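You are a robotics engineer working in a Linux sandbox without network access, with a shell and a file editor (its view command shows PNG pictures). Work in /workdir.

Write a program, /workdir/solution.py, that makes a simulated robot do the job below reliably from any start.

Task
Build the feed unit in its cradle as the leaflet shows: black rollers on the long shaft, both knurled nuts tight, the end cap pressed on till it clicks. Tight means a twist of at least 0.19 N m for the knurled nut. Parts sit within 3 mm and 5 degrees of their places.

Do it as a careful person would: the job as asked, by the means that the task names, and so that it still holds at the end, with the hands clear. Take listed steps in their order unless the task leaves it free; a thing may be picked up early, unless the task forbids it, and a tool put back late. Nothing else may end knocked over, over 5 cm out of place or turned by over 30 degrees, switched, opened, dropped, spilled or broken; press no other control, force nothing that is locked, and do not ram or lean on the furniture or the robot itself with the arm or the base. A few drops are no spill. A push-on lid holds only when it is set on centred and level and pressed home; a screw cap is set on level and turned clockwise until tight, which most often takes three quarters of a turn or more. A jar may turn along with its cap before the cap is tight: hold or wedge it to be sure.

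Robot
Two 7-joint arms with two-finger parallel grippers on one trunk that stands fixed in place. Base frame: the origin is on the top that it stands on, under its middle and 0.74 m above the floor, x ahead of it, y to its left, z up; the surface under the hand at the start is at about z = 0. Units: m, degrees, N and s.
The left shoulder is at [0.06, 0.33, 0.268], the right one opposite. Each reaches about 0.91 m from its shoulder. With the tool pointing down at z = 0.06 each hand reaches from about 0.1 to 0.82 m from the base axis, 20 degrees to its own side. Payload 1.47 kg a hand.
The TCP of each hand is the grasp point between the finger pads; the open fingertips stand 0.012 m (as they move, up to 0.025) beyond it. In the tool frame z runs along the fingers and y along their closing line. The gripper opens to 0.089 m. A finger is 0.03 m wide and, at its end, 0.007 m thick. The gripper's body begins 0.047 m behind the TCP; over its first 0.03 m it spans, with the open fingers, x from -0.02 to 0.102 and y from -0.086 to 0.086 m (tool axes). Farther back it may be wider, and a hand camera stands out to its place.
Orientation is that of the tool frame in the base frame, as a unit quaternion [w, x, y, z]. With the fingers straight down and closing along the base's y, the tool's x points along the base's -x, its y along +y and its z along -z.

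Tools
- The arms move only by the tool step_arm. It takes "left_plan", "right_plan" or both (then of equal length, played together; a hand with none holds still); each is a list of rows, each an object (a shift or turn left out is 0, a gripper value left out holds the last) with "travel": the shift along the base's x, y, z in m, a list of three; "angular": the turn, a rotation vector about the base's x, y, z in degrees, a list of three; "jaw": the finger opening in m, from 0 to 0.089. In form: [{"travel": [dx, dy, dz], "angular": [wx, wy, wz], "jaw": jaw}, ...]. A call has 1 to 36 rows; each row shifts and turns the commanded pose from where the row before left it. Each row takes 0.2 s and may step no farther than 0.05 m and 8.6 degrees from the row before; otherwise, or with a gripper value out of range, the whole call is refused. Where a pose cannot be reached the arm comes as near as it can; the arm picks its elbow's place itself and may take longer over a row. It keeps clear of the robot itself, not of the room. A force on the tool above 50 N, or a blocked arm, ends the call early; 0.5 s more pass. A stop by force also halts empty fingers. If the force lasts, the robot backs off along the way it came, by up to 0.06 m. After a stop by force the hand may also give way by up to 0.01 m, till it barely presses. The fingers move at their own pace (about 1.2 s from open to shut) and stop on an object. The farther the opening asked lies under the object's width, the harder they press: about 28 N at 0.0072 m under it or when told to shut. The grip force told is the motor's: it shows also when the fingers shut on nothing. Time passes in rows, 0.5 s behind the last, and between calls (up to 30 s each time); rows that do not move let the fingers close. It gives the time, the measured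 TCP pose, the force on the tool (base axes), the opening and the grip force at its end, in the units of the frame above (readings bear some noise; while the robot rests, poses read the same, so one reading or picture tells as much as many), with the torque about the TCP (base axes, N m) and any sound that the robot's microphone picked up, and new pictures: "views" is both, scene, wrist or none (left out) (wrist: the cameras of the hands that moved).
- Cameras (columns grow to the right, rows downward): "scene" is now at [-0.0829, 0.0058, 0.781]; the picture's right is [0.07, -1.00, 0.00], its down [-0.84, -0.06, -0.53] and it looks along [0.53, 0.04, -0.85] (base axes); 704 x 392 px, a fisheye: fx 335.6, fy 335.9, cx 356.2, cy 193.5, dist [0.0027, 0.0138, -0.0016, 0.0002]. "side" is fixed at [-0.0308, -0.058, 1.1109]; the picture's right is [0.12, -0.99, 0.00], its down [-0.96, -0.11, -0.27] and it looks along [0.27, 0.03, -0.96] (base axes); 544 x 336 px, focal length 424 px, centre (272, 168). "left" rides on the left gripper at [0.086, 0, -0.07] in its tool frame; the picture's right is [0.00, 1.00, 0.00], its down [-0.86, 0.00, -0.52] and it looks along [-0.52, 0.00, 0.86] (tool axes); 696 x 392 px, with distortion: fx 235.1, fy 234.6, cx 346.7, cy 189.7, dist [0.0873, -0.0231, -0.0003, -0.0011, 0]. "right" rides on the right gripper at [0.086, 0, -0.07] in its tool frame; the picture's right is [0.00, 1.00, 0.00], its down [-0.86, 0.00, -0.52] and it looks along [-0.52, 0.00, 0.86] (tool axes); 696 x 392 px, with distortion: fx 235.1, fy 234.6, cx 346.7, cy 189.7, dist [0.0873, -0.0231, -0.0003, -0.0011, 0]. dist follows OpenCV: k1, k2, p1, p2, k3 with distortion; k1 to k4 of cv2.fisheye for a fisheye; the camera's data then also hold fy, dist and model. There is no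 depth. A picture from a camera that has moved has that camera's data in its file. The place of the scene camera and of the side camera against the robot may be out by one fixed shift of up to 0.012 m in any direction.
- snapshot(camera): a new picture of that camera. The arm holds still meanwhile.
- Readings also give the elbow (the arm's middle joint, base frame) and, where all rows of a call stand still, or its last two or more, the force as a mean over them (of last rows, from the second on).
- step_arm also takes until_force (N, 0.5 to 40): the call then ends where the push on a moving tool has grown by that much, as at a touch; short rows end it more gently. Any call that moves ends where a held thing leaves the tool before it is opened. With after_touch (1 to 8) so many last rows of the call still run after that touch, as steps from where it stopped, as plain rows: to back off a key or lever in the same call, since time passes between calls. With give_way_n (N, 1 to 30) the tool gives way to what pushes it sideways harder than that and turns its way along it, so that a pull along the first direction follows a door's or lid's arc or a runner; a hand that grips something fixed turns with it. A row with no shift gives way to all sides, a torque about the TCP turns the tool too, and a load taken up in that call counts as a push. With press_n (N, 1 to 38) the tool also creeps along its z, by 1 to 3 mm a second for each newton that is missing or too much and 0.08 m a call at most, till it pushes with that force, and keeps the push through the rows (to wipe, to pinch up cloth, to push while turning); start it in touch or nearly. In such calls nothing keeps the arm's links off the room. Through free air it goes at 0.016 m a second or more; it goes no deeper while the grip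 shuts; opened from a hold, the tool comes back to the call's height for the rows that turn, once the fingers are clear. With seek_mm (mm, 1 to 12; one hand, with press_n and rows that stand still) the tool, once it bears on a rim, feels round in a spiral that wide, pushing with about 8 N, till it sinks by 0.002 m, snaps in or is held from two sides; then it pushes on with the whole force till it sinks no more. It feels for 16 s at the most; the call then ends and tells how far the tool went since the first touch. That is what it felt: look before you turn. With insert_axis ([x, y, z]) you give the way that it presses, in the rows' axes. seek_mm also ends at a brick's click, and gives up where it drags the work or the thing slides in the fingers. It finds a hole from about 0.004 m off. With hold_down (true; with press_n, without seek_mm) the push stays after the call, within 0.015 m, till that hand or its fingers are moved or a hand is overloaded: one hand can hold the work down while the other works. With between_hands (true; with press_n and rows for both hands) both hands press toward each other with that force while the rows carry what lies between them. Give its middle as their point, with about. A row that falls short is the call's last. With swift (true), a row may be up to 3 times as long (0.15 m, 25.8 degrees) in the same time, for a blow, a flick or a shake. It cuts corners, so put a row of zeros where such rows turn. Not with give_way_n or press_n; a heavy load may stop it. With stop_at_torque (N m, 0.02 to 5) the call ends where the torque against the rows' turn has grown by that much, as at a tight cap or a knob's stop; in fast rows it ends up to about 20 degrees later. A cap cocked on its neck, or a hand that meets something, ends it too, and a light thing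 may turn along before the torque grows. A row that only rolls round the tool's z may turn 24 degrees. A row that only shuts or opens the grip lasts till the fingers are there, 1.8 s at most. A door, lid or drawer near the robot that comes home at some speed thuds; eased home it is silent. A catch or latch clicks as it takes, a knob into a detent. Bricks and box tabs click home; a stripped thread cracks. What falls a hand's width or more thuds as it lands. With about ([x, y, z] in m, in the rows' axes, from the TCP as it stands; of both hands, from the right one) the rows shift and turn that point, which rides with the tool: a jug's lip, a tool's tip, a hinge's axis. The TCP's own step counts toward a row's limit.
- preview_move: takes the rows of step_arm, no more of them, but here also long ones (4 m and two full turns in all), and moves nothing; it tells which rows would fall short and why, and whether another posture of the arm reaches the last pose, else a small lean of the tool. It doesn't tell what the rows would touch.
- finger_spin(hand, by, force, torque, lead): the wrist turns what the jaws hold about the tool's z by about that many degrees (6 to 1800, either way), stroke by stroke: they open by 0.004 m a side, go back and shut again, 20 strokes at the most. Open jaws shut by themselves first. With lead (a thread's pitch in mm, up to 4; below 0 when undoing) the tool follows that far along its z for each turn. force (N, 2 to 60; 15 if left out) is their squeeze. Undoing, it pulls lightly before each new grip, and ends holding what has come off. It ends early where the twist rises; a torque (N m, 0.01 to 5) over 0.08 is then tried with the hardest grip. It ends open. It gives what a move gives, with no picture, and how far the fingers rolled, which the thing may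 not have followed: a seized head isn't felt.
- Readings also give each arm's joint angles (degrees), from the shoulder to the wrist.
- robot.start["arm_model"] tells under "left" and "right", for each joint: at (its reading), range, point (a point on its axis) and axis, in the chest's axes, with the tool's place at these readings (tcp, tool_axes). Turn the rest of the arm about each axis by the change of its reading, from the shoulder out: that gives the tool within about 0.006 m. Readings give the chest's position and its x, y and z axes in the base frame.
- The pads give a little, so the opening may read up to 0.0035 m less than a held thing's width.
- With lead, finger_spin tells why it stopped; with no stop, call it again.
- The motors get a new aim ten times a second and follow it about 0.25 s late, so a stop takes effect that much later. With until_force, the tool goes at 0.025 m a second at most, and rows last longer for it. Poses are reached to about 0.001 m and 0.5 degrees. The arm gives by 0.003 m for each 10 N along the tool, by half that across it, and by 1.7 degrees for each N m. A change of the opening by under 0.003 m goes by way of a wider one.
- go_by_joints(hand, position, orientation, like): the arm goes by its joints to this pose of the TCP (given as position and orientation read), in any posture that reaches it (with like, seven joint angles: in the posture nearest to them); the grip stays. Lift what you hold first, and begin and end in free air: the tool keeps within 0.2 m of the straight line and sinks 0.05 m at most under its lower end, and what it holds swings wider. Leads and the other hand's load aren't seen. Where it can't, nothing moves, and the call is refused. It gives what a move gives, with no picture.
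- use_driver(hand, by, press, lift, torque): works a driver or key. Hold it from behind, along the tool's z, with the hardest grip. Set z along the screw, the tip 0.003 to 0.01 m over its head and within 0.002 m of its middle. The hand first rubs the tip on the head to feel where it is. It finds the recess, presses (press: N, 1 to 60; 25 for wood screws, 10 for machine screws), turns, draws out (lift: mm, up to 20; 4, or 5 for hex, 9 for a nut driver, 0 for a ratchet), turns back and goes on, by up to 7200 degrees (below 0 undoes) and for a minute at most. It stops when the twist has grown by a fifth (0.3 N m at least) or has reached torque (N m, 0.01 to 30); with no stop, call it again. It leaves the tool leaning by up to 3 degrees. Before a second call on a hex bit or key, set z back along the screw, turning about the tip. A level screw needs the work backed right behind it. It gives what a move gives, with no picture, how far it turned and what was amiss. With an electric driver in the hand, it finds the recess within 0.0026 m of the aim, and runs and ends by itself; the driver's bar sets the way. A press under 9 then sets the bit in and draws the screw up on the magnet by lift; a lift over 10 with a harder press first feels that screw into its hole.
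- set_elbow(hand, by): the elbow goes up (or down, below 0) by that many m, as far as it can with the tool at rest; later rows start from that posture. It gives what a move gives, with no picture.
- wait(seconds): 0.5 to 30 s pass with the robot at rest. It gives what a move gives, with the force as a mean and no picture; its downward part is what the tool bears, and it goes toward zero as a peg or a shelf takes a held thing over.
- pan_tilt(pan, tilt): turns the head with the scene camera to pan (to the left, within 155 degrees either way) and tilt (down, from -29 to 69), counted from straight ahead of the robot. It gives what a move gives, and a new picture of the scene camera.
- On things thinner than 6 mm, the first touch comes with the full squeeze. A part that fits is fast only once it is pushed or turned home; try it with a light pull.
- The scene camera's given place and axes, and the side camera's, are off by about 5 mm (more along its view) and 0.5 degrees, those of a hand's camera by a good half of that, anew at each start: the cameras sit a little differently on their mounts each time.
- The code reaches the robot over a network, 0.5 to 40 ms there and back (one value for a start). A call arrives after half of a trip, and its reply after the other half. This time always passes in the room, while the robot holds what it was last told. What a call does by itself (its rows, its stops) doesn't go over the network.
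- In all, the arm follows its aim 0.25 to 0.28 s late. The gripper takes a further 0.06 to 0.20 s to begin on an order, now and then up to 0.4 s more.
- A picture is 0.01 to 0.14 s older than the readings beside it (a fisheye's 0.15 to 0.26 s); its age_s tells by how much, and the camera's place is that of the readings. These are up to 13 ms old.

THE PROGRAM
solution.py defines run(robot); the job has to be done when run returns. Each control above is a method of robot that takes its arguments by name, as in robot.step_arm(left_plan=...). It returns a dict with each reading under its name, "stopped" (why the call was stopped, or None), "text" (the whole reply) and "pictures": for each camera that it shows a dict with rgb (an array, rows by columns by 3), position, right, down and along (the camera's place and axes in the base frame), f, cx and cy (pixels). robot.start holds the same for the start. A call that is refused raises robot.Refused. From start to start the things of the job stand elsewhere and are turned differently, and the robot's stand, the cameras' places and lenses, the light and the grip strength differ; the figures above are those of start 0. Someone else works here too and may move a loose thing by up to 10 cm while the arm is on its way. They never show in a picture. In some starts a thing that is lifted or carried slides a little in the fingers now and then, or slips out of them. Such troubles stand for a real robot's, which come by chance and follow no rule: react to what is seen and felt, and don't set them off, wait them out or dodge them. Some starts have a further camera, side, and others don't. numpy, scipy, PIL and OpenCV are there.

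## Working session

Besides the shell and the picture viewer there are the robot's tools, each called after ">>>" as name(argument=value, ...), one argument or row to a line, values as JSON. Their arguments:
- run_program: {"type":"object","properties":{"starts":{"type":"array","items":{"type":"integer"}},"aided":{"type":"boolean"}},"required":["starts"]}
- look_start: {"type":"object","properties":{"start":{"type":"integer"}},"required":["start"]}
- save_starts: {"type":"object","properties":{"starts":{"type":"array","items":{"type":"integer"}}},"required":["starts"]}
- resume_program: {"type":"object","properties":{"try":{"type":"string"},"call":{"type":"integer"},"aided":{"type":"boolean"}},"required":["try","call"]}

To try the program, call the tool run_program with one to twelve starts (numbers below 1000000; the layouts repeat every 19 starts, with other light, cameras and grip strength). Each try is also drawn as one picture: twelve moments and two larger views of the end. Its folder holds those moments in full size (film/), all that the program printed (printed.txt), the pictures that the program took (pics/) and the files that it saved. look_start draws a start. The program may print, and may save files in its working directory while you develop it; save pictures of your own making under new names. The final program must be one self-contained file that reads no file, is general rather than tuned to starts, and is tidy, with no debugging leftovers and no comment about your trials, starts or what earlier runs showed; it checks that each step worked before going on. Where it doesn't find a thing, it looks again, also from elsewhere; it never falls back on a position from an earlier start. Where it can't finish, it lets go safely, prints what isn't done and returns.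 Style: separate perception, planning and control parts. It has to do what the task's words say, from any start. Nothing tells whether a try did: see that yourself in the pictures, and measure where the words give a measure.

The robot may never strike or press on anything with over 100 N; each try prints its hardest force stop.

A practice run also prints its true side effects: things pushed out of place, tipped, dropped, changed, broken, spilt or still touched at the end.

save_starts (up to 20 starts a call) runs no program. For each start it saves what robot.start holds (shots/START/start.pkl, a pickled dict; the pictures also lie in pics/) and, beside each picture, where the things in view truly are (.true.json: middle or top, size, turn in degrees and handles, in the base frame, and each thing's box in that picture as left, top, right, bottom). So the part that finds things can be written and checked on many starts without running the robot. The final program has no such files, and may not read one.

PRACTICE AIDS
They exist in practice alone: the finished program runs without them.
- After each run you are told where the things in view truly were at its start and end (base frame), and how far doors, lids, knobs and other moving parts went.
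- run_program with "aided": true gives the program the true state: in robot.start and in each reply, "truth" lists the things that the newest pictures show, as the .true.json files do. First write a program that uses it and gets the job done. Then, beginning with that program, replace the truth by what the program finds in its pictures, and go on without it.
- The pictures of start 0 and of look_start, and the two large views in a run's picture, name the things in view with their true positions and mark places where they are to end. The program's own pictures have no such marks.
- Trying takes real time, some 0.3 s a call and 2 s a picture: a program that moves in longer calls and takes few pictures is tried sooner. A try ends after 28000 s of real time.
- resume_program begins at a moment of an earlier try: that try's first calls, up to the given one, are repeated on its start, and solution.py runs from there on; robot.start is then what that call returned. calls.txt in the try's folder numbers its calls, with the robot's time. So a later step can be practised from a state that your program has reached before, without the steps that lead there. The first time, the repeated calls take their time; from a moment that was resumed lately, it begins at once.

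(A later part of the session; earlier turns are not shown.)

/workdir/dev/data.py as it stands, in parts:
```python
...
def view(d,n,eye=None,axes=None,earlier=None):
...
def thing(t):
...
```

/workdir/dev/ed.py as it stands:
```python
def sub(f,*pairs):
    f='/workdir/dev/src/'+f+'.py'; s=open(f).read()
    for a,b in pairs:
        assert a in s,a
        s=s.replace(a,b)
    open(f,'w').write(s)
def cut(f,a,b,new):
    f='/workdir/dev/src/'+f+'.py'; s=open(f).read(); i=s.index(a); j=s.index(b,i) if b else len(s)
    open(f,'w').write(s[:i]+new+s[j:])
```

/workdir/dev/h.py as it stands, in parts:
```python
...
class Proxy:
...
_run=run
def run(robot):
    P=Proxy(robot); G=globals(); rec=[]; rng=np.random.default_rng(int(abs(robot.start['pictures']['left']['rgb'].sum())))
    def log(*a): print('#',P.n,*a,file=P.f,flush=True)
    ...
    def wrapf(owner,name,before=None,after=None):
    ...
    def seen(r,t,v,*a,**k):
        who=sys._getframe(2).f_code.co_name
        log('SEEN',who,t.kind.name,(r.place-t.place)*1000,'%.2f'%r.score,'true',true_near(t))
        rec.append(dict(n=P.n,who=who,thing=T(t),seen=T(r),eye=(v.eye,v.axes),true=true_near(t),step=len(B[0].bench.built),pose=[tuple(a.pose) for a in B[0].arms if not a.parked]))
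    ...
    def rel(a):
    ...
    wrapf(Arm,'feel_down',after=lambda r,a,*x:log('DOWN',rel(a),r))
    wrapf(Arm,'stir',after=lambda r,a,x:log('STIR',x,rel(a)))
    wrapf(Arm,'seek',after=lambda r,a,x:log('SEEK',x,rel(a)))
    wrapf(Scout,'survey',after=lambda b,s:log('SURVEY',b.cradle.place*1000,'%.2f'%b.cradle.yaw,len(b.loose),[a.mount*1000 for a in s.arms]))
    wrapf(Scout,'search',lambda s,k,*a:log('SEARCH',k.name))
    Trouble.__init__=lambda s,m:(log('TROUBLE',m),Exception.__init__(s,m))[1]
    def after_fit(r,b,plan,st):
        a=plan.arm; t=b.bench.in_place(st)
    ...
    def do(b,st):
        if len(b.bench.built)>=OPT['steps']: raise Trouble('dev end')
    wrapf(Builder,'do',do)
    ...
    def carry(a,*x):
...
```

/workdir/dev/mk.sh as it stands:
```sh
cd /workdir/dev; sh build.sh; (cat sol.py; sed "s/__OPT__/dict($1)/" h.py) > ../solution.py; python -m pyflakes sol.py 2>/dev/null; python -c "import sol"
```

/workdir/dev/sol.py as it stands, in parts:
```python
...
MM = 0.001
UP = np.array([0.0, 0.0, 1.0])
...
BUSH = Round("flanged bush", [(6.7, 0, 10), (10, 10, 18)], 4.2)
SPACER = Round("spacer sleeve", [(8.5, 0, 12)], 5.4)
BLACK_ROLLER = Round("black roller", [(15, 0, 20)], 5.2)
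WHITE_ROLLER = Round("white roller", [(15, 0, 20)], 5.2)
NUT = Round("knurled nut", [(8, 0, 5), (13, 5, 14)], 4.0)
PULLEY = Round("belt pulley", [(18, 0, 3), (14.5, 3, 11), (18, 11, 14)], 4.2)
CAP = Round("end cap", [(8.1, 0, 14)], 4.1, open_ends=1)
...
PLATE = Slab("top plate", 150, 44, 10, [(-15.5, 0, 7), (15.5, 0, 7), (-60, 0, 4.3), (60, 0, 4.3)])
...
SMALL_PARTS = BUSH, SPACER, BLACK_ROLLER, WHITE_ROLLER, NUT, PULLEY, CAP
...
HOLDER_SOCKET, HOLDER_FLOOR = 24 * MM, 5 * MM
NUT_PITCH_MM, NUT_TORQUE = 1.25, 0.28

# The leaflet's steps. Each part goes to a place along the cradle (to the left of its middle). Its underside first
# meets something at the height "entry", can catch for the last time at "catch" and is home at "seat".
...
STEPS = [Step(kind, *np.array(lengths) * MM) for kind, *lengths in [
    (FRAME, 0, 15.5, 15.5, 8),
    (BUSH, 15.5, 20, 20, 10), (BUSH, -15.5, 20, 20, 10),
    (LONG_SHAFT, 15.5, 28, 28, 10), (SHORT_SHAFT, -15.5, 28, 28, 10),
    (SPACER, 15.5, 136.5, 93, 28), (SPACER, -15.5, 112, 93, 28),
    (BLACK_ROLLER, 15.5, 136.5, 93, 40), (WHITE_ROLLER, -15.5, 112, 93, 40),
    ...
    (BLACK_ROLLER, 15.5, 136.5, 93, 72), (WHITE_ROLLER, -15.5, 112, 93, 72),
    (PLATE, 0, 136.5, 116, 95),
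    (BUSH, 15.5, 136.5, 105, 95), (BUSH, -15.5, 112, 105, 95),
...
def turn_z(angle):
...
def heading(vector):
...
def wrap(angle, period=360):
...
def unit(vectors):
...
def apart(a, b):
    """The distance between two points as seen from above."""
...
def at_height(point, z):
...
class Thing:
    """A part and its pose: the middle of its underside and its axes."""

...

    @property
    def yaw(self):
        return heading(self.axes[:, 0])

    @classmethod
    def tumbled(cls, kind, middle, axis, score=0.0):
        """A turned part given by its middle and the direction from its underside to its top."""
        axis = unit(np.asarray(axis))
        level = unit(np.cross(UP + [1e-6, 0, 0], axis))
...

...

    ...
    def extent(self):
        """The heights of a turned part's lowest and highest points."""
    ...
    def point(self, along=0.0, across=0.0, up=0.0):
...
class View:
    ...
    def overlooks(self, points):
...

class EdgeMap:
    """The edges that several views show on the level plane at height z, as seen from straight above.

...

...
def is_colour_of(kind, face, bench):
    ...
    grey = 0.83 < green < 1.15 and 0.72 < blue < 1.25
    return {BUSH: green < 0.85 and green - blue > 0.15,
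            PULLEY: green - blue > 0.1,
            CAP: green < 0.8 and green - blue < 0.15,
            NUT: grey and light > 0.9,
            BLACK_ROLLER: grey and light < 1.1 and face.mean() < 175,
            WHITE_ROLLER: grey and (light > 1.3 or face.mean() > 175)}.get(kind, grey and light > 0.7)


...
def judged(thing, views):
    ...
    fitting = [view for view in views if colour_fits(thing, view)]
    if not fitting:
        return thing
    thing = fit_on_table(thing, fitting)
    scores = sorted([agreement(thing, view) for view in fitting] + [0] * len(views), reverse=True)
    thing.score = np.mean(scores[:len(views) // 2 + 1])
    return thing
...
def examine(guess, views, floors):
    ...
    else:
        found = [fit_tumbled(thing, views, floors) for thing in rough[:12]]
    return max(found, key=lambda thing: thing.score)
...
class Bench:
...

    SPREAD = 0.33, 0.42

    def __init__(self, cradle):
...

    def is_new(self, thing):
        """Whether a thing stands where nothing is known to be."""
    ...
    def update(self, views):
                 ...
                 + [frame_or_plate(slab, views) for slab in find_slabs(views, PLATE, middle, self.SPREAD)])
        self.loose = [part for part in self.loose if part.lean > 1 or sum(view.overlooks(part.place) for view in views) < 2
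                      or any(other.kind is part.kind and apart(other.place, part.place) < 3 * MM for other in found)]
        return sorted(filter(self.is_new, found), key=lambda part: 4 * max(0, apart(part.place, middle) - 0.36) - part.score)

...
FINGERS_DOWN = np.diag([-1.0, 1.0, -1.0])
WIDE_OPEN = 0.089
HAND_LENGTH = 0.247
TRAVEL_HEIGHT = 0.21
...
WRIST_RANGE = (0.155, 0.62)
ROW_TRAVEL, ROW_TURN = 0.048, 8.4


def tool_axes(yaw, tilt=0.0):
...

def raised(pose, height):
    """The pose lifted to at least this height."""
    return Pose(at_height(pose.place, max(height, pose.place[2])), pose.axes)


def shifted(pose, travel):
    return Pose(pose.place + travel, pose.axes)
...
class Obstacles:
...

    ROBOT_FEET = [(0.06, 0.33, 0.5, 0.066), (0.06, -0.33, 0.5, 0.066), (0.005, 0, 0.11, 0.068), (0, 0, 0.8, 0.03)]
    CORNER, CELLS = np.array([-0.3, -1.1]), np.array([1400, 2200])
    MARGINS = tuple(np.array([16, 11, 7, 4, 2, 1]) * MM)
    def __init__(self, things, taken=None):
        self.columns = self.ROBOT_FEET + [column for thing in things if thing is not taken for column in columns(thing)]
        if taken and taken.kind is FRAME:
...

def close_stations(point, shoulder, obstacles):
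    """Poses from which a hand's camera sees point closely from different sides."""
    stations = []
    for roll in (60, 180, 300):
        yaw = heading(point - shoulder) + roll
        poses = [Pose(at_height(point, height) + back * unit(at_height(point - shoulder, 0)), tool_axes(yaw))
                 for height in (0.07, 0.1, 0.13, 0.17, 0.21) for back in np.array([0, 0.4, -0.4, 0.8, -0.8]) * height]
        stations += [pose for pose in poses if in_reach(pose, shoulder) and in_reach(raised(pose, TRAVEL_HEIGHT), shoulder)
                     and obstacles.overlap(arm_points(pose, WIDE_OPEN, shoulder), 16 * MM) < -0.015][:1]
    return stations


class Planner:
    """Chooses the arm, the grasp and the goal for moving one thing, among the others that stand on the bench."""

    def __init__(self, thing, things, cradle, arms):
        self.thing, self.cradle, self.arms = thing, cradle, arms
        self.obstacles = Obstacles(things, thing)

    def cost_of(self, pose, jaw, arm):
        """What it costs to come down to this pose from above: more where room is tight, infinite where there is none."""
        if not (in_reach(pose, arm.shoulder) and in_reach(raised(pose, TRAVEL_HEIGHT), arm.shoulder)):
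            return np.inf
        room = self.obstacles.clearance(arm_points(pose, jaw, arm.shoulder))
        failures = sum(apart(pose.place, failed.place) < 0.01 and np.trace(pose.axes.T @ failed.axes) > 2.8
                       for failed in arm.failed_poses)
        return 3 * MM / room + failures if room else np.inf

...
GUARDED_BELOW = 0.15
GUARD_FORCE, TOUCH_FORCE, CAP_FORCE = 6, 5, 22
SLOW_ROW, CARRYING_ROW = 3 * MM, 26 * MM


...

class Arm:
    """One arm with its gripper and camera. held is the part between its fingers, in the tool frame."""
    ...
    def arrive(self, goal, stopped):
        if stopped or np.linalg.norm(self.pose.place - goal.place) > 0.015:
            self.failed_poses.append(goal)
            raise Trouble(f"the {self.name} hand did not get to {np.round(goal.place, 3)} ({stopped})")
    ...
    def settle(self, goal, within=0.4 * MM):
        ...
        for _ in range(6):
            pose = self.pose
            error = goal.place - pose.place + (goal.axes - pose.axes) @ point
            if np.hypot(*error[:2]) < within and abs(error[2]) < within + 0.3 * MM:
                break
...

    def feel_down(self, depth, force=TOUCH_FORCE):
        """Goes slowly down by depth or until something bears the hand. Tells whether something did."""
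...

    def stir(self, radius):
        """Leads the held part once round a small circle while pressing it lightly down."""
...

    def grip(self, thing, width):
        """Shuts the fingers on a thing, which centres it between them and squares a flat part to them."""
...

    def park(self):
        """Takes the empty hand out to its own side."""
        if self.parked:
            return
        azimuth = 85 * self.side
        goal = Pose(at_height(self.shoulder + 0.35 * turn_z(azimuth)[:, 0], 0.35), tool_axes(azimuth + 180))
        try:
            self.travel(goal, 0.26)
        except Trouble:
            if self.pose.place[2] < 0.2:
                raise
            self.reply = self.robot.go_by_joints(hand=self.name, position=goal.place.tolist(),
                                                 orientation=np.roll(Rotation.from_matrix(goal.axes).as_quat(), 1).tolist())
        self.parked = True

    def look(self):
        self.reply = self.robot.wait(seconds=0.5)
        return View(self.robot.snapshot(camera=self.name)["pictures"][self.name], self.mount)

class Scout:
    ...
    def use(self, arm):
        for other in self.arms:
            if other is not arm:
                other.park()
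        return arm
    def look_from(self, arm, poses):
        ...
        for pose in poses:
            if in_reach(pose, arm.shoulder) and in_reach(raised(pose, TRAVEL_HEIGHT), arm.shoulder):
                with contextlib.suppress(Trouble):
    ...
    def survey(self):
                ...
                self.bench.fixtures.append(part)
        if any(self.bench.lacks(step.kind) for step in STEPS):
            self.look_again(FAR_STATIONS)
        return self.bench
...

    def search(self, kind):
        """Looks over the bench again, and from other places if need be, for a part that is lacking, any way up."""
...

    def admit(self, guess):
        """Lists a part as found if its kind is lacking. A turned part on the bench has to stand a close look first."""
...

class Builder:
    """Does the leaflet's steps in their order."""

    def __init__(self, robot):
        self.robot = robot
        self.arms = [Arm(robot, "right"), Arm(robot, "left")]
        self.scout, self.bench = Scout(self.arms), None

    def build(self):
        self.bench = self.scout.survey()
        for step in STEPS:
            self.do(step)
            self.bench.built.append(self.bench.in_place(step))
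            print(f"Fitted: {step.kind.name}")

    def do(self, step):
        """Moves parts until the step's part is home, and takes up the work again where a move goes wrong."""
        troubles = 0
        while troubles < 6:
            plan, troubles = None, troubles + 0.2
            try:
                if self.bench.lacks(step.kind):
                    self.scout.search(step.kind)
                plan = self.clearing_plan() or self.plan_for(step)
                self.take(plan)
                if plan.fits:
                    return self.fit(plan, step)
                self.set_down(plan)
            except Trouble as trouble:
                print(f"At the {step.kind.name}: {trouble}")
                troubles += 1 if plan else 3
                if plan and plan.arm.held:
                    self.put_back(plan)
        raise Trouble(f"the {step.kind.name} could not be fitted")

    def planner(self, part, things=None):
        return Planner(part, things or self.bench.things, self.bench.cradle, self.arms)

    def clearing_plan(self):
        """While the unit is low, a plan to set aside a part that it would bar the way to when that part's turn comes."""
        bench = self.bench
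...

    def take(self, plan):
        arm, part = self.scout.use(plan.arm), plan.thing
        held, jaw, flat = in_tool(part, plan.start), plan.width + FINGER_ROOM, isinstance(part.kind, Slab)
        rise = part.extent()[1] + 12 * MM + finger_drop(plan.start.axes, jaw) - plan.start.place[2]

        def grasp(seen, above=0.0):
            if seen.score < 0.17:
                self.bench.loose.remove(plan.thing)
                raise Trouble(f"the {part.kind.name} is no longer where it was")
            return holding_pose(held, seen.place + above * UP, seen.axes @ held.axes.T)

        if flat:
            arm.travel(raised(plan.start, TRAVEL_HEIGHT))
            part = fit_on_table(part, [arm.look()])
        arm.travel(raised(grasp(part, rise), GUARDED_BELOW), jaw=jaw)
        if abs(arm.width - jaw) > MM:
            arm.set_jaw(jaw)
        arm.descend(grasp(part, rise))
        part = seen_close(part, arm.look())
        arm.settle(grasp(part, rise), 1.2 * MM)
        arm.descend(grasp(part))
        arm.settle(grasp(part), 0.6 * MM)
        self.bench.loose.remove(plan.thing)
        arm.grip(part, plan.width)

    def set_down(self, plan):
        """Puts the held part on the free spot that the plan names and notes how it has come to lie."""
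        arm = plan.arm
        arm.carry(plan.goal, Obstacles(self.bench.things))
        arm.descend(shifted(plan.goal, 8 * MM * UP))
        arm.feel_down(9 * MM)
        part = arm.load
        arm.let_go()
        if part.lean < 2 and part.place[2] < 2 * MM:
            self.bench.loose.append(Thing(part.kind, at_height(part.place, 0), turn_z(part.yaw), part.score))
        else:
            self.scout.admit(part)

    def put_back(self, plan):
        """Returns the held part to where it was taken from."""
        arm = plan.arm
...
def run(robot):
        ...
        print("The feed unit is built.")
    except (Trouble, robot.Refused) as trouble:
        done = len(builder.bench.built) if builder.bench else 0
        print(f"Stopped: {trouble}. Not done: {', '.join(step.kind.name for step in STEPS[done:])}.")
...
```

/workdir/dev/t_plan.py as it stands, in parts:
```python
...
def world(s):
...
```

```bash
cd /workdir/dev; cp -r src src_015; python - <<'E'
from ed import *
sub('a_head',("(PLATE, 0, 136.5, 116, 95)","(PLATE, 0, 136.5, 105, 95)"),
("NUT_PITCH_MM, NUT_TORQUE = 1.25, 0.28\n","NUT_PITCH_MM, NUT_TORQUE = 1.25, 0.28\nUNFASTENED_LIFT = {NUT: 7.5 * MM, CAP: 2 * MM}\n"))
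sub('b_see',
('''    return {BUSH: green < 0.85 and green - blue > 0.15,
            PULLEY: green - blue > 0.1,
            CAP: green < 0.8 and green - blue < 0.15,
            NUT: grey and light > 0.9,
            BLACK_ROLLER: grey and light < 1.1 and face.mean() < 175,
            WHITE_ROLLER: grey and (light > 1.3 or face.mean() > 175)}.get(kind, grey and light > 0.7)
''','''    pale = light > 1.25 or face.mean() > 190
    return {BUSH: green < 0.9 and green - blue > 0.15,
            PULLEY: green - blue > 0.1,
            CAP: green < 0.82 and green - blue < 0.15,
            BLACK_ROLLER: grey and not pale,
            WHITE_ROLLER: grey and pale}.get(kind, grey and light > 0.65)
'''),
('''    scores = sorted([agreement(thing, view) for view in fitting] + [0] * len(views), reverse=True)
''','''    scores = sorted((agreement(thing, view) * (1 if view in fitting else 0.4) for view in views), reverse=True)
'''),
('''    if not fitting:
        return thing
''','''    if not fitting:
        return Thing(thing.kind, thing.place, thing.axes)
'''),
("for thing in rough[:12]]","for thing in [guess] + rough[:12]]"),
('''        self.loose = [part for part in self.loose if part.lean > 1 or sum(view.overlooks(part.place) for view in views) < 2
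                      or any(other.kind is part.kind and apart(other.place, part.place) < 3 * MM for other in found)]
''','''
        def still_there(part):
            seen = shafts if part.kind.slender else [judged(part, views)]
            return any(other.score > 0.22 and apart(other.place, part.place) < 4 * MM for other in seen)

        self.loose = [part for part in self.loose
                      if part.lean > 1 or sum(view.overlooks(part.place) for view in views) < 3 or still_there(part)]
'''),
("    SPREAD = 0.33, 0.42\n","    SPREAD = 0.36, 0.44\n"),
('''class EdgeMap:''','''def seen_at_seat(thing, view):
    """How well a view from across the cradle bears out a part in the unit. A bare bush has much a spacer's outline."""
    kind, seen = thing.kind, seen_close(thing, view, 1.5 * MM)
    if kind is SPACER:
        ring = thing.place + circle((kind.radius + kind.bore) / 2, kind.height)[0]
        face = np.median(view.colours(ring[(ring - thing.place) @ at_height(view.eye - thing.place, 0) > 0]), axis=0) + 1
        seen.score *= not is_colour_of(BUSH, face, face)
    seen.score *= apart(seen.place, thing.place) < 3.5 * MM
    return seen


class EdgeMap:'''),
('''    def is_new(self, thing):''','''    @property
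    def lacking(self):
        return [kind for kind in dict.fromkeys(step.kind for step in STEPS) if self.lacks(kind)]

    def is_new(self, thing):'''),
)
sub('c_plan',
('''def raised(pose, height):
    """The pose lifted to at least this height."""
    return Pose(at_height(pose.place, max(height, pose.place[2])), pose.axes)
''','''def raised(pose, height):
    """The pose lifted to at least this height. Next to an arm's foot it is also drawn back along the fingers."""
    rise = max(height - pose.place[2], 0)
    back = np.clip(2 * (0.13 - min(apart(pose.place, foot) for foot in ARM_FEET)), 0, rise)
    return Pose(at_height(pose.place - back * pose.axes[:, 2], pose.place[2] + rise), pose.axes)
'''),
("ROW_TRAVEL, ROW_TURN = 0.048, 8.4\n","ROW_TRAVEL, ROW_TURN = 0.048, 8.4\nARM_FEET = [(0.06, 0.33), (0.06, -0.33)]\n"),
("    ROBOT_FEET = [(0.06, 0.33, 0.5, 0.066), (0.06, -0.33, 0.5, 0.066), (0.005, 0, 0.11, 0.068), (0, 0, 0.8, 0.03)]\n",
 "    ROBOT = [(*foot, 0.5, 0.066) for foot in ARM_FEET] + [(0.005, 0, 0.11, 0.068), (0, 0, 0.8, 0.03)]\n"),
("self.ROBOT_FEET","self.ROBOT"),
)
cut('c_plan','def close_stations','class Planner','''def close_stations(point, shoulder, obstacles):
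    """Up to three poses from which a hand's camera sees point closely from different sides."""
    options = []
    for roll, tilt, distance, aside in itertools.product(range(30, 331, 15), (0, 20, -25), (0.16, 0.19, 0.23, 0.28, 0.34),
                                                         ((0, 0), (0, -0.5), (0.5, -0.2), (-0.5, -0.2))):
        axes = tool_axes(heading(point - shoulder) + roll, tilt)
        sight = axes @ unit(CAMERA_AXES @ [*aside, 1])
        options.append((distance + abs(tilt) / 500 + 0.1 * np.hypot(*aside) + abs(wrap(roll - 60, 120)) / 6000,
                        sight, Pose(point - distance * sight - axes @ CAMERA_PLACE, axes)))
    options.sort(key=lambda option: option[0])
    sights, stations = [], []
    for least_angle, (_, sight, pose) in itertools.product((42, 20), options):
        if (len(stations) < 3 and all(sight @ other < np.cos(np.radians(least_angle)) for other in sights)
                and pose.place[2] > point[2] + 0.055 and sight[2] < -0.55 and can_drop_to(pose, shoulder)
                and obstacles.overlap(arm_points(pose, WIDE_OPEN, shoulder), 16 * MM) < -0.015):
            sights.append(sight)
            stations.append(pose)
    return sorted(stations, key=lambda pose: roll_of(pose, shoulder))


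def seat_stations(seat, shoulder, roll):
    """Poses above a place in the unit from which the camera looks across the cradle, the nearest to roll first."""
    poses = [Pose(at_height(seat.place, 0.19), tool_axes(seat.yaw + turn)) for turn in (70, 110, -70, -110)]
    return sorted((pose for pose in poses if in_reach(pose, shoulder)), key=lambda pose: abs(roll_of(pose, shoulder) - roll))


''')
sub('c_plan',
('''        if not (in_reach(pose, arm.shoulder) and in_reach(raised(pose, TRAVEL_HEIGHT), arm.shoulder)):''','''        if not can_drop_to(pose, arm.shoulder):'''),
('''def shifted(pose, travel):''','''def can_drop_to(pose, shoulder):
    return in_reach(pose, shoulder) and in_reach(raised(pose, TRAVEL_HEIGHT), shoulder)


def shifted(pose, travel):'''),
("WIDE_OPEN = 0.089\n","CAMERA_PLACE, CAMERA_AXES = np.array([0.086, 0, -0.07]), np.array([[0, 1, 0], [-0.86, 0, -0.52], [-0.52, 0, 0.86]]).T\nWIDE_OPEN = 0.089\n"),
)

sub('d_act',
('''GUARD_FORCE, TOUCH_FORCE, CAP_FORCE = 6, 5, 22
SLOW_ROW, CARRYING_ROW = 3 * MM, 26 * MM
''','''LIGHT_FORCE, GUARD_FORCE, CAP_FORCE = 2.8, 6, 18
SLOW_ROW, CARRYING_ROW = 1.1 * MM, 26 * MM
FEELING_OFFSETS = np.concatenate([circle(radius * MM, count=count)[0] for radius, count in ((0, 2), (1.2, 5), (2.6, 8))])
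'''),
('''class Arm:''','''class Defeat(Exception):
    """The work cannot go on."""


class Arm:'''),
('''    @property
    def load(self):''','''    @property
    def twisted(self):
        """Whether the elbow has swung far round or the wrist has flipped over."""
        joints = self.read("joint angles")
        return max(abs(joints[2]), abs(joints[4])) > 100 or joints[5] < 0

    @property
    def load(self):'''),
('''        if stopped or np.linalg.norm(self.pose.place - goal.place) > 0.015:
''','''        pose = self.pose
        if np.linalg.norm(pose.place - goal.place) > (3 if stopped else 15) * MM or np.trace(pose.axes.T @ goal.axes) < 2.997:
'''),
('''    def feel_down(self, depth, force=TOUCH_FORCE):''','''    def feel_down(self, depth, force=LIGHT_FORCE):'''),
)
cut('d_act','    def stir(self','    def grip(self','''    def stir(self):
        """Leads the held part once round a small circle while pressing it lightly down."""
        pose, ring = self.pose, circle(0.8 * MM, count=8)[0]
        rows = rows_through([pose, *(shifted(pose, point) for point in ring), pose])
        self.play(lambda: rows, press_n=LIGHT_FORCE, insert_axis=[0, 0, -1])

''')
cut('d_act','    def park(self','    def look(self','''    def park(self):
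        """Takes the empty hand out to its own side, with the elbow up; by the joints where rows do not get it there."""
        if self.parked:
            return
        azimuth = 85 * self.side
        goal = Pose(at_height(self.shoulder + 0.35 * turn_z(azimuth)[:, 0], 0.35), tool_axes(azimuth + 180))
        with contextlib.suppress(Trouble):
            self.travel(goal, 0.26)
        if self.twisted or apart(self.pose.place, goal.place) > 0.05:
            self.move(raised(self.pose, goal.place[2]))
            if self.pose.place[2] < 0.2:
                raise Trouble(f"the {self.name} hand cannot rise")
            self.reply = self.robot.go_by_joints(
                hand=self.name, position=goal.place.tolist(), like=[-85, -15, 0, 115, 0, 80, 0],
                orientation=np.roll(Rotation.from_matrix(goal.axes).as_quat(), 1).tolist())
        self.parked = True

''')
sub('d_act',
('''        for other in self.arms:
            if other is not arm:
''','''        for other in sorted(self.arms, key=lambda other: other is arm):
            if other is not arm or arm.twisted:
'''),
("if in_reach(pose, arm.shoulder) and in_reach(raised(pose, TRAVEL_HEIGHT), arm.shoulder):","if can_drop_to(pose, arm.shoulder):"),
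("        if any(self.bench.lacks(step.kind) for step in STEPS):\n","        if self.bench.lacking:\n"),
)
cut('d_act','    def search(self','    def admit(self','''    def search(self):
        """Looks over the bench again, and from other places if need be, for the parts that are lacking, any way up."""
        bench = self.bench
        for offsets in (NEAR_STATIONS, FAR_STATIONS):
            views = self.look_again(offsets) if bench.lacking else []
            for kind in (kind for kind in bench.lacking if isinstance(kind, Round)):
                for guess in find_tumbled(kind, views, self.origin, bench.SPREAD, resting_heights(bench.things, kind))[:4]:
                    self.admit(guess)

    def sees_in_unit(self, arm, part):
        """Whether a part shows at this place in the unit. A doubtful view is followed by others."""
        scores = []
        for pose in seat_stations(part, arm.shoulder, arm.roll):
            scores += [seen_at_seat(part, view).score for view in self.look_from(arm, [pose])]
            if scores and np.mean(scores) > 0.38:
                break
        return bool(scores) and np.mean(scores) > 0.3

''')
cut('d_act','class Builder:','    def take(self','''class Builder:
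    """Does the leaflet's steps in their order."""

    def __init__(self, robot):
        self.robot = robot
        self.arms = [Arm(robot, "right"), Arm(robot, "left")]
        self.scout, self.bench = Scout(self.arms), None
        self.handy = {}

    def build(self):
        self.bench = self.scout.survey()
        for step in STEPS:
            self.do(step)
            self.bench.built.append(self.bench.in_place(step))
            print(f"Fitted: {step.kind.name}")

    def do(self, step):
        """Moves parts until the step's part is home, and takes up the work again where a move goes wrong."""
        patience, unsure = 10, self.bench.lacks(step.kind)
        while patience > 0:
            plan = None
            try:
                if unsure:
                    self.scout.search()
                if self.found_in_place(step):
                    return
                plan, patience, unsure = self.next_plan(step), patience - 0.2, False
                self.take(plan)
                if plan.fits:
                    return self.fit(plan, step, wary=patience > 7.5)
                self.put_down(plan.arm, plan.goal, 0)
                unsure = self.bench.lacks(plan.thing.kind)
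            except (Trouble, self.robot.Refused) as trouble:
                print(f"At the {step.kind.name}: {trouble}")
                patience, unsure = patience - (1 if plan else 4), True
                if plan:
                    self.recover(plan, step)
        raise Defeat(f"the {step.kind.name} could not be fitted")

    def recover(self, plan, step):
        """Returns a part that is still held to where it came from; one that got lost over the unit may have dropped in."""
        arm, seat = plan.arm, self.bench.in_place(step)
        if arm.held:
            with contextlib.suppress(Trouble, self.robot.Refused):
                self.put_down(arm, plan.start, plan.thing.place[2])
            if arm.held:
                arm.let_go()
        elif plan.fits and self.bench.lacks(step.kind) and apart(arm.pose.place, seat.place) < 0.06:
            seat.place[2] += UNFASTENED_LIFT.get(step.kind, 0)
            if self.scout.sees_in_unit(arm, seat):
                self.bench.loose.append(seat)

    def found_in_place(self, step):
        """Whether a part that needs no fastening has turned up in its place; it then no longer counts as loose."""
        seat = self.bench.in_place(step)
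        for part in self.bench.loose:
            if (part.kind is step.kind and part.kind not in UNFASTENED_LIFT and part.lean < 1
                    and np.linalg.norm(part.place - seat.place) < 3 * MM):
                self.bench.loose.remove(part)
                return True
        return False

    def planner(self, part, things=None):
        return Planner(part, things or self.bench.things, self.bench.cradle, self.arms)

    def is_awkward(self, part):
        """Whether a small part has fallen over, or stands where it could not be taken for fitting when its turn comes."""
        if part not in self.handy:
            turn = max(index for index, step in enumerate(STEPS) if step.kind is part.kind)
            by_then = self.bench.fixtures + [self.bench.in_place(step) for step in STEPS[:turn]]
            self.handy[part] = part.kind not in SMALL_PARTS or part.place[2] < MM and self.planner(part, by_then).is_handy()
        return not self.handy[part]

    def next_plan(self, step):
        """The best plan to fit a part of the step's kind, or to make one ready. Awkward parts are dealt with first."""
        due = [part for part in self.bench.loose if part.kind is step.kind]
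        for parts in [[part] for part in self.bench.loose if self.is_awkward(part)] + [due]:
            planners = [self.planner(part) for part in parts]
            plans = ([plan for planner in planners if planner.thing in due for plan in planner.plans_to_fit(step)]
                     or [plan for planner in planners for plan in planner.plans_to_set_aside()])
            if plans:
                return min(plans, key=lambda plan: plan.cost)
        raise Trouble("no hand can take it where it is" if due else "it is nowhere to be seen")

''')
cut('d_act','    def take(self','def run(robot)','''    def take(self, plan):
        arm, part = self.scout.use(plan.arm), plan.thing
        held, jaw, flat = in_tool(part, plan.start), plan.width + FINGER_ROOM, isinstance(part.kind, Slab)
        hover = part.extent()[1] + 12 * MM + finger_drop(plan.start.axes, jaw)

        def grasp(seen, height=0.0):
            if seen.score < 0.17:
                self.bench.loose.remove(plan.thing)
                raise Trouble(f"the {part.kind.name} is no longer where it was")
            return raised(holding_pose(held, seen.place, seen.axes @ held.axes.T), height)

        if flat:
            arm.travel(raised(plan.start, TRAVEL_HEIGHT))
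            part = fit_on_table(part, [arm.look()])
        arm.travel(grasp(part, max(hover, GUARDED_BELOW)), jaw=jaw)
        if abs(arm.width - jaw) > MM:
            arm.set_jaw(jaw)
        arm.descend(grasp(part, hover))
        part = seen_close(part, arm.look())
        arm.settle(grasp(part, hover), 1.2 * MM)
        arm.descend(grasp(part))
        arm.settle(grasp(part), 0.6 * MM)
        self.bench.loose.remove(plan.thing)
        arm.grip(part, plan.width)

    def put_down(self, arm, goal, floor):
        """Puts the held part down on something at the height floor, and notes how it has come to lie."""
        arm.carry(goal, Obstacles(self.bench.things))
        above = raised(goal, goal.place[2] + (24 if arm.held.kind.slender else 8) * MM)
        arm.descend(above)
        arm.settle(above, (0.5 if arm.held.kind.slender else 2) * MM)
        arm.move(shifted(goal, -2 * MM * UP), SLOW_ROW, until_force=LIGHT_FORCE)
        part = from_tool(arm.held, Pose(arm.pose.place, goal.axes))
        arm.let_go()
        if part.lean < 1 and part.place[2] < floor + 5 * MM:
            self.bench.loose.append(Thing(part.kind, at_height(part.place, floor), part.axes, part.score))
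        else:
            self.scout.admit(part)

    def fit(self, plan, step, wary):
        arm, seat = plan.arm, self.bench.in_place(step)

        def over_seat(height):
            return holding_pose(arm.held, at_height(seat.place, height), plan.goal.axes)

        arm.carry(over_seat(step.entry + 30 * MM), Obstacles(self.bench.things))
        seen = seen_close(arm.load, arm.look(), 6 * MM)
        if wary and seen.score > 0.27 and apart(seen.place, arm.load.place) > 3.2 * MM:
            raise Trouble("it has slid in the fingers")
        arm.descend(over_seat(step.entry + 7 * MM))
        arm.settle(over_seat(step.entry + 4 * MM))
        {NUT: self.screw_on, CAP: self.press_on}.get(step.kind, self.slide_in)(arm, step, over_seat)
        if step.kind not in UNFASTENED_LIFT and not self.scout.sees_in_unit(arm, seat):
            raise Trouble("it does not show in its place")

    @staticmethod
    def work_down(arm, goal, past):
        """Lowers the held part gently towards goal, and feels for the way in for as long as it is caught above past."""
        offsets = list(FEELING_OFFSETS)
        while arm.feel_down(arm.pose.place[2] - goal.place[2]) and arm.load.place[2] > past:
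            caught = arm.pose.place[2]
            arm.stir()
            if arm.pose.place[2] > caught - 0.8 * MM:
                if not offsets:
                    raise Trouble("it does not go in")
                arm.settle(Pose(at_height(goal.place + offsets.pop(0), caught + 2 * MM), goal.axes), 0.5 * MM)

    def slide_in(self, arm, step, over_seat):
        release = release_height(step)
        goal = over_seat(release - 1.5 * MM * (release == step.seat))
        self.work_down(arm, goal, step.catch - 3.5 * MM)
        for _ in range(3):
            if arm.load.place[2] > release + 1.2 * MM:
                arm.stir()
                arm.feel_down(arm.pose.place[2] - goal.place[2], GUARD_FORCE)
        part, pose = arm.load, arm.pose
        arm.let_go()
        if release == step.seat and not step.kind.slender and abs(part.place[2] - release + 0.5 * MM) > 1.7 * MM:
            if not abs(self.felt_excess(arm, step)) < 2 * MM:
                arm.set_jaw(arm.held_width + FINGER_ROOM)
                arm.descend(pose)
                arm.grip(part, arm.held_width)
                raise Trouble("it does not sit home")

    @staticmethod
    def felt_excess(arm, step):
        """Lays the fingertips on the part that they have let go of. Gives how much too high it is, or nan if it's gone."""
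        def tips():
            return arm.pose.place[2] - finger_drop(arm.pose.axes, arm.width)

        top = step.seat + step.kind.height
        above = shifted(arm.pose, (top + 14 * MM - tips()) * UP)
        arm.move(above)
        arm.set_jaw(arm.held_width - FINGER_ROOM)
        excess = tips() - top if arm.feel_down(tips() - top + 5 * MM, GUARD_FORCE) else np.nan
        arm.move(above)
        return excess

    def screw_on(self, arm, step, over_seat):
        self.work_down(arm, over_seat(step.seat), step.entry - 1.5 * MM)
        arm.held = None
        for _ in range(5):
            arm.reply = self.robot.finger_spin(hand=arm.name, by=1080, lead=NUT_PITCH_MM, torque=NUT_TORQUE)
            tight = "twist" in str(arm.reply["stopped"])
            if tight or arm.width < arm.held_width:
                break
        excess = self.felt_excess(arm, step)
        if np.isnan(excess):
            raise Trouble("it has come off its post")
        if not tight or excess > 2 * MM:
            raise Defeat("a knurled nut does not screw down tight")

    def press_on(self, arm, step, over_seat):
        arm.sounds = ""
        self.work_down(arm, over_seat(step.seat), step.entry - 3.5 * MM)
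        arm.feel_down(arm.load.place[2] - step.seat + 9 * MM, CAP_FORCE)
        if "snap" not in arm.sounds and "click" not in arm.sounds:
            raise Trouble("it does not click")
        arm.let_go()

    def clear_hands(self):
        for arm in sorted(self.arms, key=lambda arm: arm.parked):
            try:
                arm.park()
            except (Trouble, self.robot.Refused) as trouble:
                print(f"While clearing the hands: {trouble}")


''')
sub('d_act',("    except (Trouble, robot.Refused) as trouble:\n        done","    except (Trouble, Defeat, robot.Refused) as trouble:\n        done"))
s=open('h.py').read()
s=s.replace("lambda r,a,x:log('STIR',x,rel(a))","lambda r,a:log('STIR',rel(a))").replace("    wrapf(Arm,'seek',after=lambda r,a,x:log('SEEK',x,rel(a)))\n","")
s=s.replace("lambda s,k,*a:log('SEARCH',k.name)","lambda s:log('SEARCH',[k.name for k in s.bench.lacking])").replace("raise Trouble('dev end')","raise Defeat('dev end')")
s=s.replace("        log('SEEN',who","        if who=='seen_at_seat': return\n        log('SEEN',who")
s=s.replace("    def after_fit(r,b,plan,st):","    Defeat.__init__=lambda s,m:(log('DEFEAT',m),Exception.__init__(s,m))[1]\n    def after_fit(r,b,plan,st):")
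open('h.py','w').write(s)
E
sh mk.sh ""; cat > t_st.py <<'E'
from t_plan import *
T,cr=world(1); ob=Obstacles(T+[Thing(st.kind,cr.point(st.along,0,st.seat),cr.axes) for st in STEPS[:14]])
for p in ([.017,.186,.007],[.3,-.2,.007],[.149,-.335,.007],[.06,-.47,.01],[.07,.07,.007],[.29,-.025,.015],[0,.12,.007],[.55,0,.007]):
    for a in mkarms():
        t=time.time(); S=close_stations(np.array(p),a.shoulder,ob)
        print(p,a.name,'%.1fs'%(time.time()-t),[(round(roll_of(s,a.shoulder)),tilt(s),round(1000*np.linalg.norm(s.place+s.axes@CAMERA_PLACE-p))) for s in S])
E
OMP_NUM_THREADS=1 python t_st.py; cat t_hold.py
```

```text
[0.017, 0.186, 0.007] R 0.1s [(91, -25, 230), (206, -25, 190), (278, -25, 190)]
[0.017, 0.186, 0.007] L 0.0s [(51, -25, 160), (153, 20, 160), (220, 20, 160)]
[0.3, -0.2, 0.007] R 0.0s [(59, 0, 160), (180, 0, 160), (301, 0, 160)]
[0.3, -0.2, 0.007] L 0.0s [(45, 0, 160), (180, 0, 160), (300, 0, 160)]
[0.149, -0.335, 0.007] R 0.0s [(32, -25, 190), (148, 20, 280), (180, 20, 230)]
[0.149, -0.335, 0.007] L 0.1s [(95, -25, 190), (291, 20, 280), (321, 20, 340)]
[0.06, -0.47, 0.01] R 0.0s [(50, -25, 160), (133, 20, 190), (180, 20, 160)]
[0.06, -0.47, 0.01] L 0.1s []
[0.07, 0.07, 0.007] R 0.0s [(70, 20, 230), (122, 20, 160), (308, 0, 160)]
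[0.07, 0.07, 0.007] L 0.0s [(113, 20, 190), (133, 0, 160), (298, 0, 190)]
[0.29, -0.025, 0.015] R 0.1s [(53, 20, 190), (162, 0, 160), (294, 20, 190)]
[0.29, -0.025, 0.015] L 0.1s [(65, 20, 190), (191, 20, 190), (198, 0, 160)]
[0, 0.12, 0.007] R 0.1s [(62, -25, 190), (74, 20, 280), (297, 20, 340)]
[0, 0.12, 0.007] L 0.0s [(101, 20, 190), (211, 20, 160), (302, 0, 160)]
[0.55, 0, 0.007] R 0.1s [(104, 0, 190), (154, 0, 280), (313, 0, 230)]
[0.55, 0, 0.007] L 0.1s [(47, 0, 230), (160, 20, 230), (304, 20, 190)]
from sol import *
from data import *
import sys
for s in map(int,sys.argv[1:]):
    L=survey(s); V=[View(l[2]) for l in L]
    for vs in (V[:6],V[6:]):
        sg=[(v,0,f) for v in vs if v.overlooks(cradle_xy(s)) for f in find_slabs([v],CRADLE,cradle_xy(s),0.05)[:1]]
        m,(cr,)=calibrate(sg,[sg[0][2]],np.zeros(6))
        for v in vs: v.remount(m)
    out=[]
    for h in find_slabs(V,HOLDER,cr.place,(0.33,0.42)):
        out.append(np.array([upright_support(V,h.point(w*HOLDER_SOCKET,0,0.005),*a) for w in (1,-1) for a in ((.005,.025,.08),(.004,.108,.1265))]))
    b=Bench(cr); new=b.update(V); ex=[]
    for p in new:
        if b.lacks(p.kind): b.loose.append(p)
        else: ex.append((p.kind.name[:5],round(float(p.score),2),round(float(apart(p.place,cr.place)),2)))
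    print(s,*out,'lacks',{st.kind.name for st in STEPS if b.lacks(st.kind)},'min %.2f'%min(p.score for p in b.loose),ex,flush=True)
    pickle.dump([(t.kind.name if t.kind else None,t.place,t.axes,t.score) for t in b.things if t.kind is None or not t.kind.slender],open(f'world{s}.pkl','wb'))
```

```bash
cd /workdir/dev; ls; wc -l src/*.py; cat src/a_head.py
```

```text
ba.py
base0.py
build.sh
cam.py
data.py
dims.py
ed.py
feat.py
feat2.py
g.py
g2.py
g3.py
h.py
m0.npy
mk.sh
mont.py
plotw.py
sol.py
src
src_015
t1.py
t_cal.py
t_col.py
t_fall.py
t_hold.py
t_plan.py
t_prev.py
t_rec.py
t_seat.py
t_show.py
t_st.py
t_stat.py
t_survey.py
t_sv.py
t_tiles.py
world0.pkl
world1.pkl
world10.pkl
world11.pkl
world12.pkl
world13.pkl
world14.pkl
world15.pkl
world16.pkl
world17.pkl
world18.pkl
world2.pkl
world3.pkl
world4.pkl
world5.pkl
world6.pkl
world7.pkl
world8.pkl
world9.pkl
x1.py
x2.py
x3.py
x4.py
  124 src/a_head.py
  655 src/b_see.py
  459 src/c_plan.py
  493 src/d_act.py
 1731 total
"""Builds the feed unit in its cradle, step by step as its leaflet shows.

The file has four parts: the dimensions of the kit and the robot, perception (fitting the parts' outlines to the
hand cameras' pictures), planning (grasps, free spots and paths) and control (moves, fits and the order of the steps).
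Lengths are in metres and angles in degrees, in the robot's base frame unless said otherwise.
"""
import contextlib
import copy
import functools
import itertools
from collections import namedtuple

import cv2
import numpy as np
from scipy.spatial.transform import Rotation

MM = 0.001
UP = np.array([0.0, 0.0, 1.0])


# ======================================================================================================================
# Dimensions
# ======================================================================================================================

class Round:
    """A turned part: a stack of cylinders, each given as (radius, from height, to height) in mm, and its bore."""

    def __init__(self, name, steps, bore=0.0, open_ends=2):
        self.name = name
        self.steps = np.array(steps) * MM
        self.bore = bore * MM
        self.radius = self.steps[:, 0].max()
        self.height = self.steps[-1, 2]
        self.size = max(self.height, 2 * self.radius)
        self.mouths = [0.0, self.height][:open_ends if bore else 0]
        self.slender = self.height > 8 * self.radius
        self.reversible = len(self.mouths) == 2 and self.steps[0, 0] == self.steps[-1, 0]
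        self.tips_at = np.degrees(np.arctan2(self.steps[0, 0], 0.62 * self.height))


class Slab:
    """A flat part. Holes are (along, across, radius) and posts (along, across, top, radius), in mm."""

    def __init__(self, name, length, width, height, holes=(), posts=()):
        self.name = name
        self.length, self.width, self.height = length * MM, width * MM, height * MM
        self.holes = np.reshape(holes, (-1, 3)) * MM
        self.posts = np.reshape(posts, (-1, 4)) * MM
        self.radius = np.hypot(self.length, self.width) / 2
        self.steps = np.array([[self.radius, 0, self.height]])
        self.slender, self.reversible, self.tips_at = False, False, 1.0


BUSH = Round("flanged bush", [(6.7, 0, 10), (10, 10, 18)], 4.2)
SPACER = Round("spacer sleeve", [(8.5, 0, 12)], 5.4)
BLACK_ROLLER = Round("black roller", [(15, 0, 20)], 5.2)
WHITE_ROLLER = Round("white roller", [(15, 0, 20)], 5.2)
NUT = Round("knurled nut", [(8, 0, 5), (13, 5, 14)], 4.0)
PULLEY = Round("belt pulley", [(18, 0, 3), (14.5, 3, 11), (18, 11, 14)], 4.2)
CAP = Round("end cap", [(8.1, 0, 14)], 4.1, open_ends=1)
LONG_SHAFT = Round("long shaft", [(4, 0, 17), (5, 17, 83), (4, 83, 126.5)])
SHORT_SHAFT = Round("short shaft", [(4, 0, 17), (5, 17, 83), (4, 83, 102)])
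FRAME = Slab("lower frame", 150, 44, 11.6, [(-15.5, 0, 7), (15.5, 0, 7)], [(-60, 0, 108, 5), (60, 0, 108, 5)])
PLATE = Slab("top plate", 150, 44, 10, [(-15.5, 0, 7), (15.5, 0, 7), (-60, 0, 4.3), (60, 0, 4.3)])
CRADLE = Slab("cradle", 199.5, 75.5, 8, [(a, b, 4.4) for a in (-92, 92) for b in (-29, 29)],
              [(way * a, b, 16, 4) for way in (-1, 1) for a in range(48, 80, 6) for b in (-26, 26)])
HOLDER = Slab("shaft holder", 88, 36, 22)
BLOCK = Slab("bush block", 76, 76, 12, [(a, b, 7) for a in (-22.5, 22.5) for b in (-22.5, 22.5)])
ROD_END = Round("end of a shaft or post", [(4, 0, 10)])
SMALL_PARTS = BUSH, SPACER, BLACK_ROLLER, WHITE_ROLLER, NUT, PULLEY, CAP
LEAFLET_WIDTH, LEAFLET_HEIGHT, LEAFLET_LEAN = 0.43, 0.255, 0.62
HOLDER_SOCKET, HOLDER_FLOOR = 24 * MM, 5 * MM
NUT_PITCH_MM, NUT_TORQUE = 1.25, 0.28
UNFASTENED_LIFT = {NUT: 7.5 * MM, CAP: 2 * MM}

# The leaflet's steps. Each part goes to a place along the cradle (to the left of its middle). Its underside first
# meets something at the height "entry", can catch for the last time at "catch" and is home at "seat".
Step = namedtuple("Step", "kind along entry catch seat")
STEPS = [Step(kind, *np.array(lengths) * MM) for kind, *lengths in [
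    (FRAME, 0, 15.5, 15.5, 8),
    (BUSH, 15.5, 20, 20, 10), (BUSH, -15.5, 20, 20, 10),
    (LONG_SHAFT, 15.5, 28, 28, 10), (SHORT_SHAFT, -15.5, 28, 28, 10),
    (SPACER, 15.5, 136.5, 93, 28), (SPACER, -15.5, 112, 93, 28),
    (BLACK_ROLLER, 15.5, 136.5, 93, 40), (WHITE_ROLLER, -15.5, 112, 93, 40),
    (SPACER, 15.5, 136.5, 93, 60), (SPACER, -15.5, 112, 93, 60),
    (BLACK_ROLLER, 15.5, 136.5, 93, 72), (WHITE_ROLLER, -15.5, 112, 93, 72),
    (PLATE, 0, 136.5, 105, 95),
    (BUSH, 15.5, 136.5, 105, 95), (BUSH, -15.5, 112, 105, 95),
    (NUT, 60, 116, 116, 105), (NUT, -60, 116, 116, 105),
    (PULLEY, 15.5, 136.5, 136.5, 113),
    (CAP, 15.5, 136.5, 136.5, 127.7)]]


def turn_z(angle):
    cos, sin = np.cos(np.radians(angle)), np.sin(np.radians(angle))
    return np.array([[cos, -sin, 0], [sin, cos, 0], [0, 0, 1]])


def turn_y(angle):
    cos, sin = np.cos(np.radians(angle)), np.sin(np.radians(angle))
    return np.array([[cos, 0, sin], [0, 1, 0], [-sin, 0, cos]])


def heading(vector):
    return np.degrees(np.arctan2(vector[1], vector[0]))


def wrap(angle, period=360):
    return (angle + period / 2) % period - period / 2


def unit(vectors):
    return vectors / (np.linalg.norm(vectors, axis=-1, keepdims=True) + 1e-12)


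def apart(a, b):
    """The distance between two points as seen from above."""
    return np.hypot(a[0] - b[0], a[1] - b[1])


def at_height(point, z):
    return np.array([point[0], point[1], z])
```

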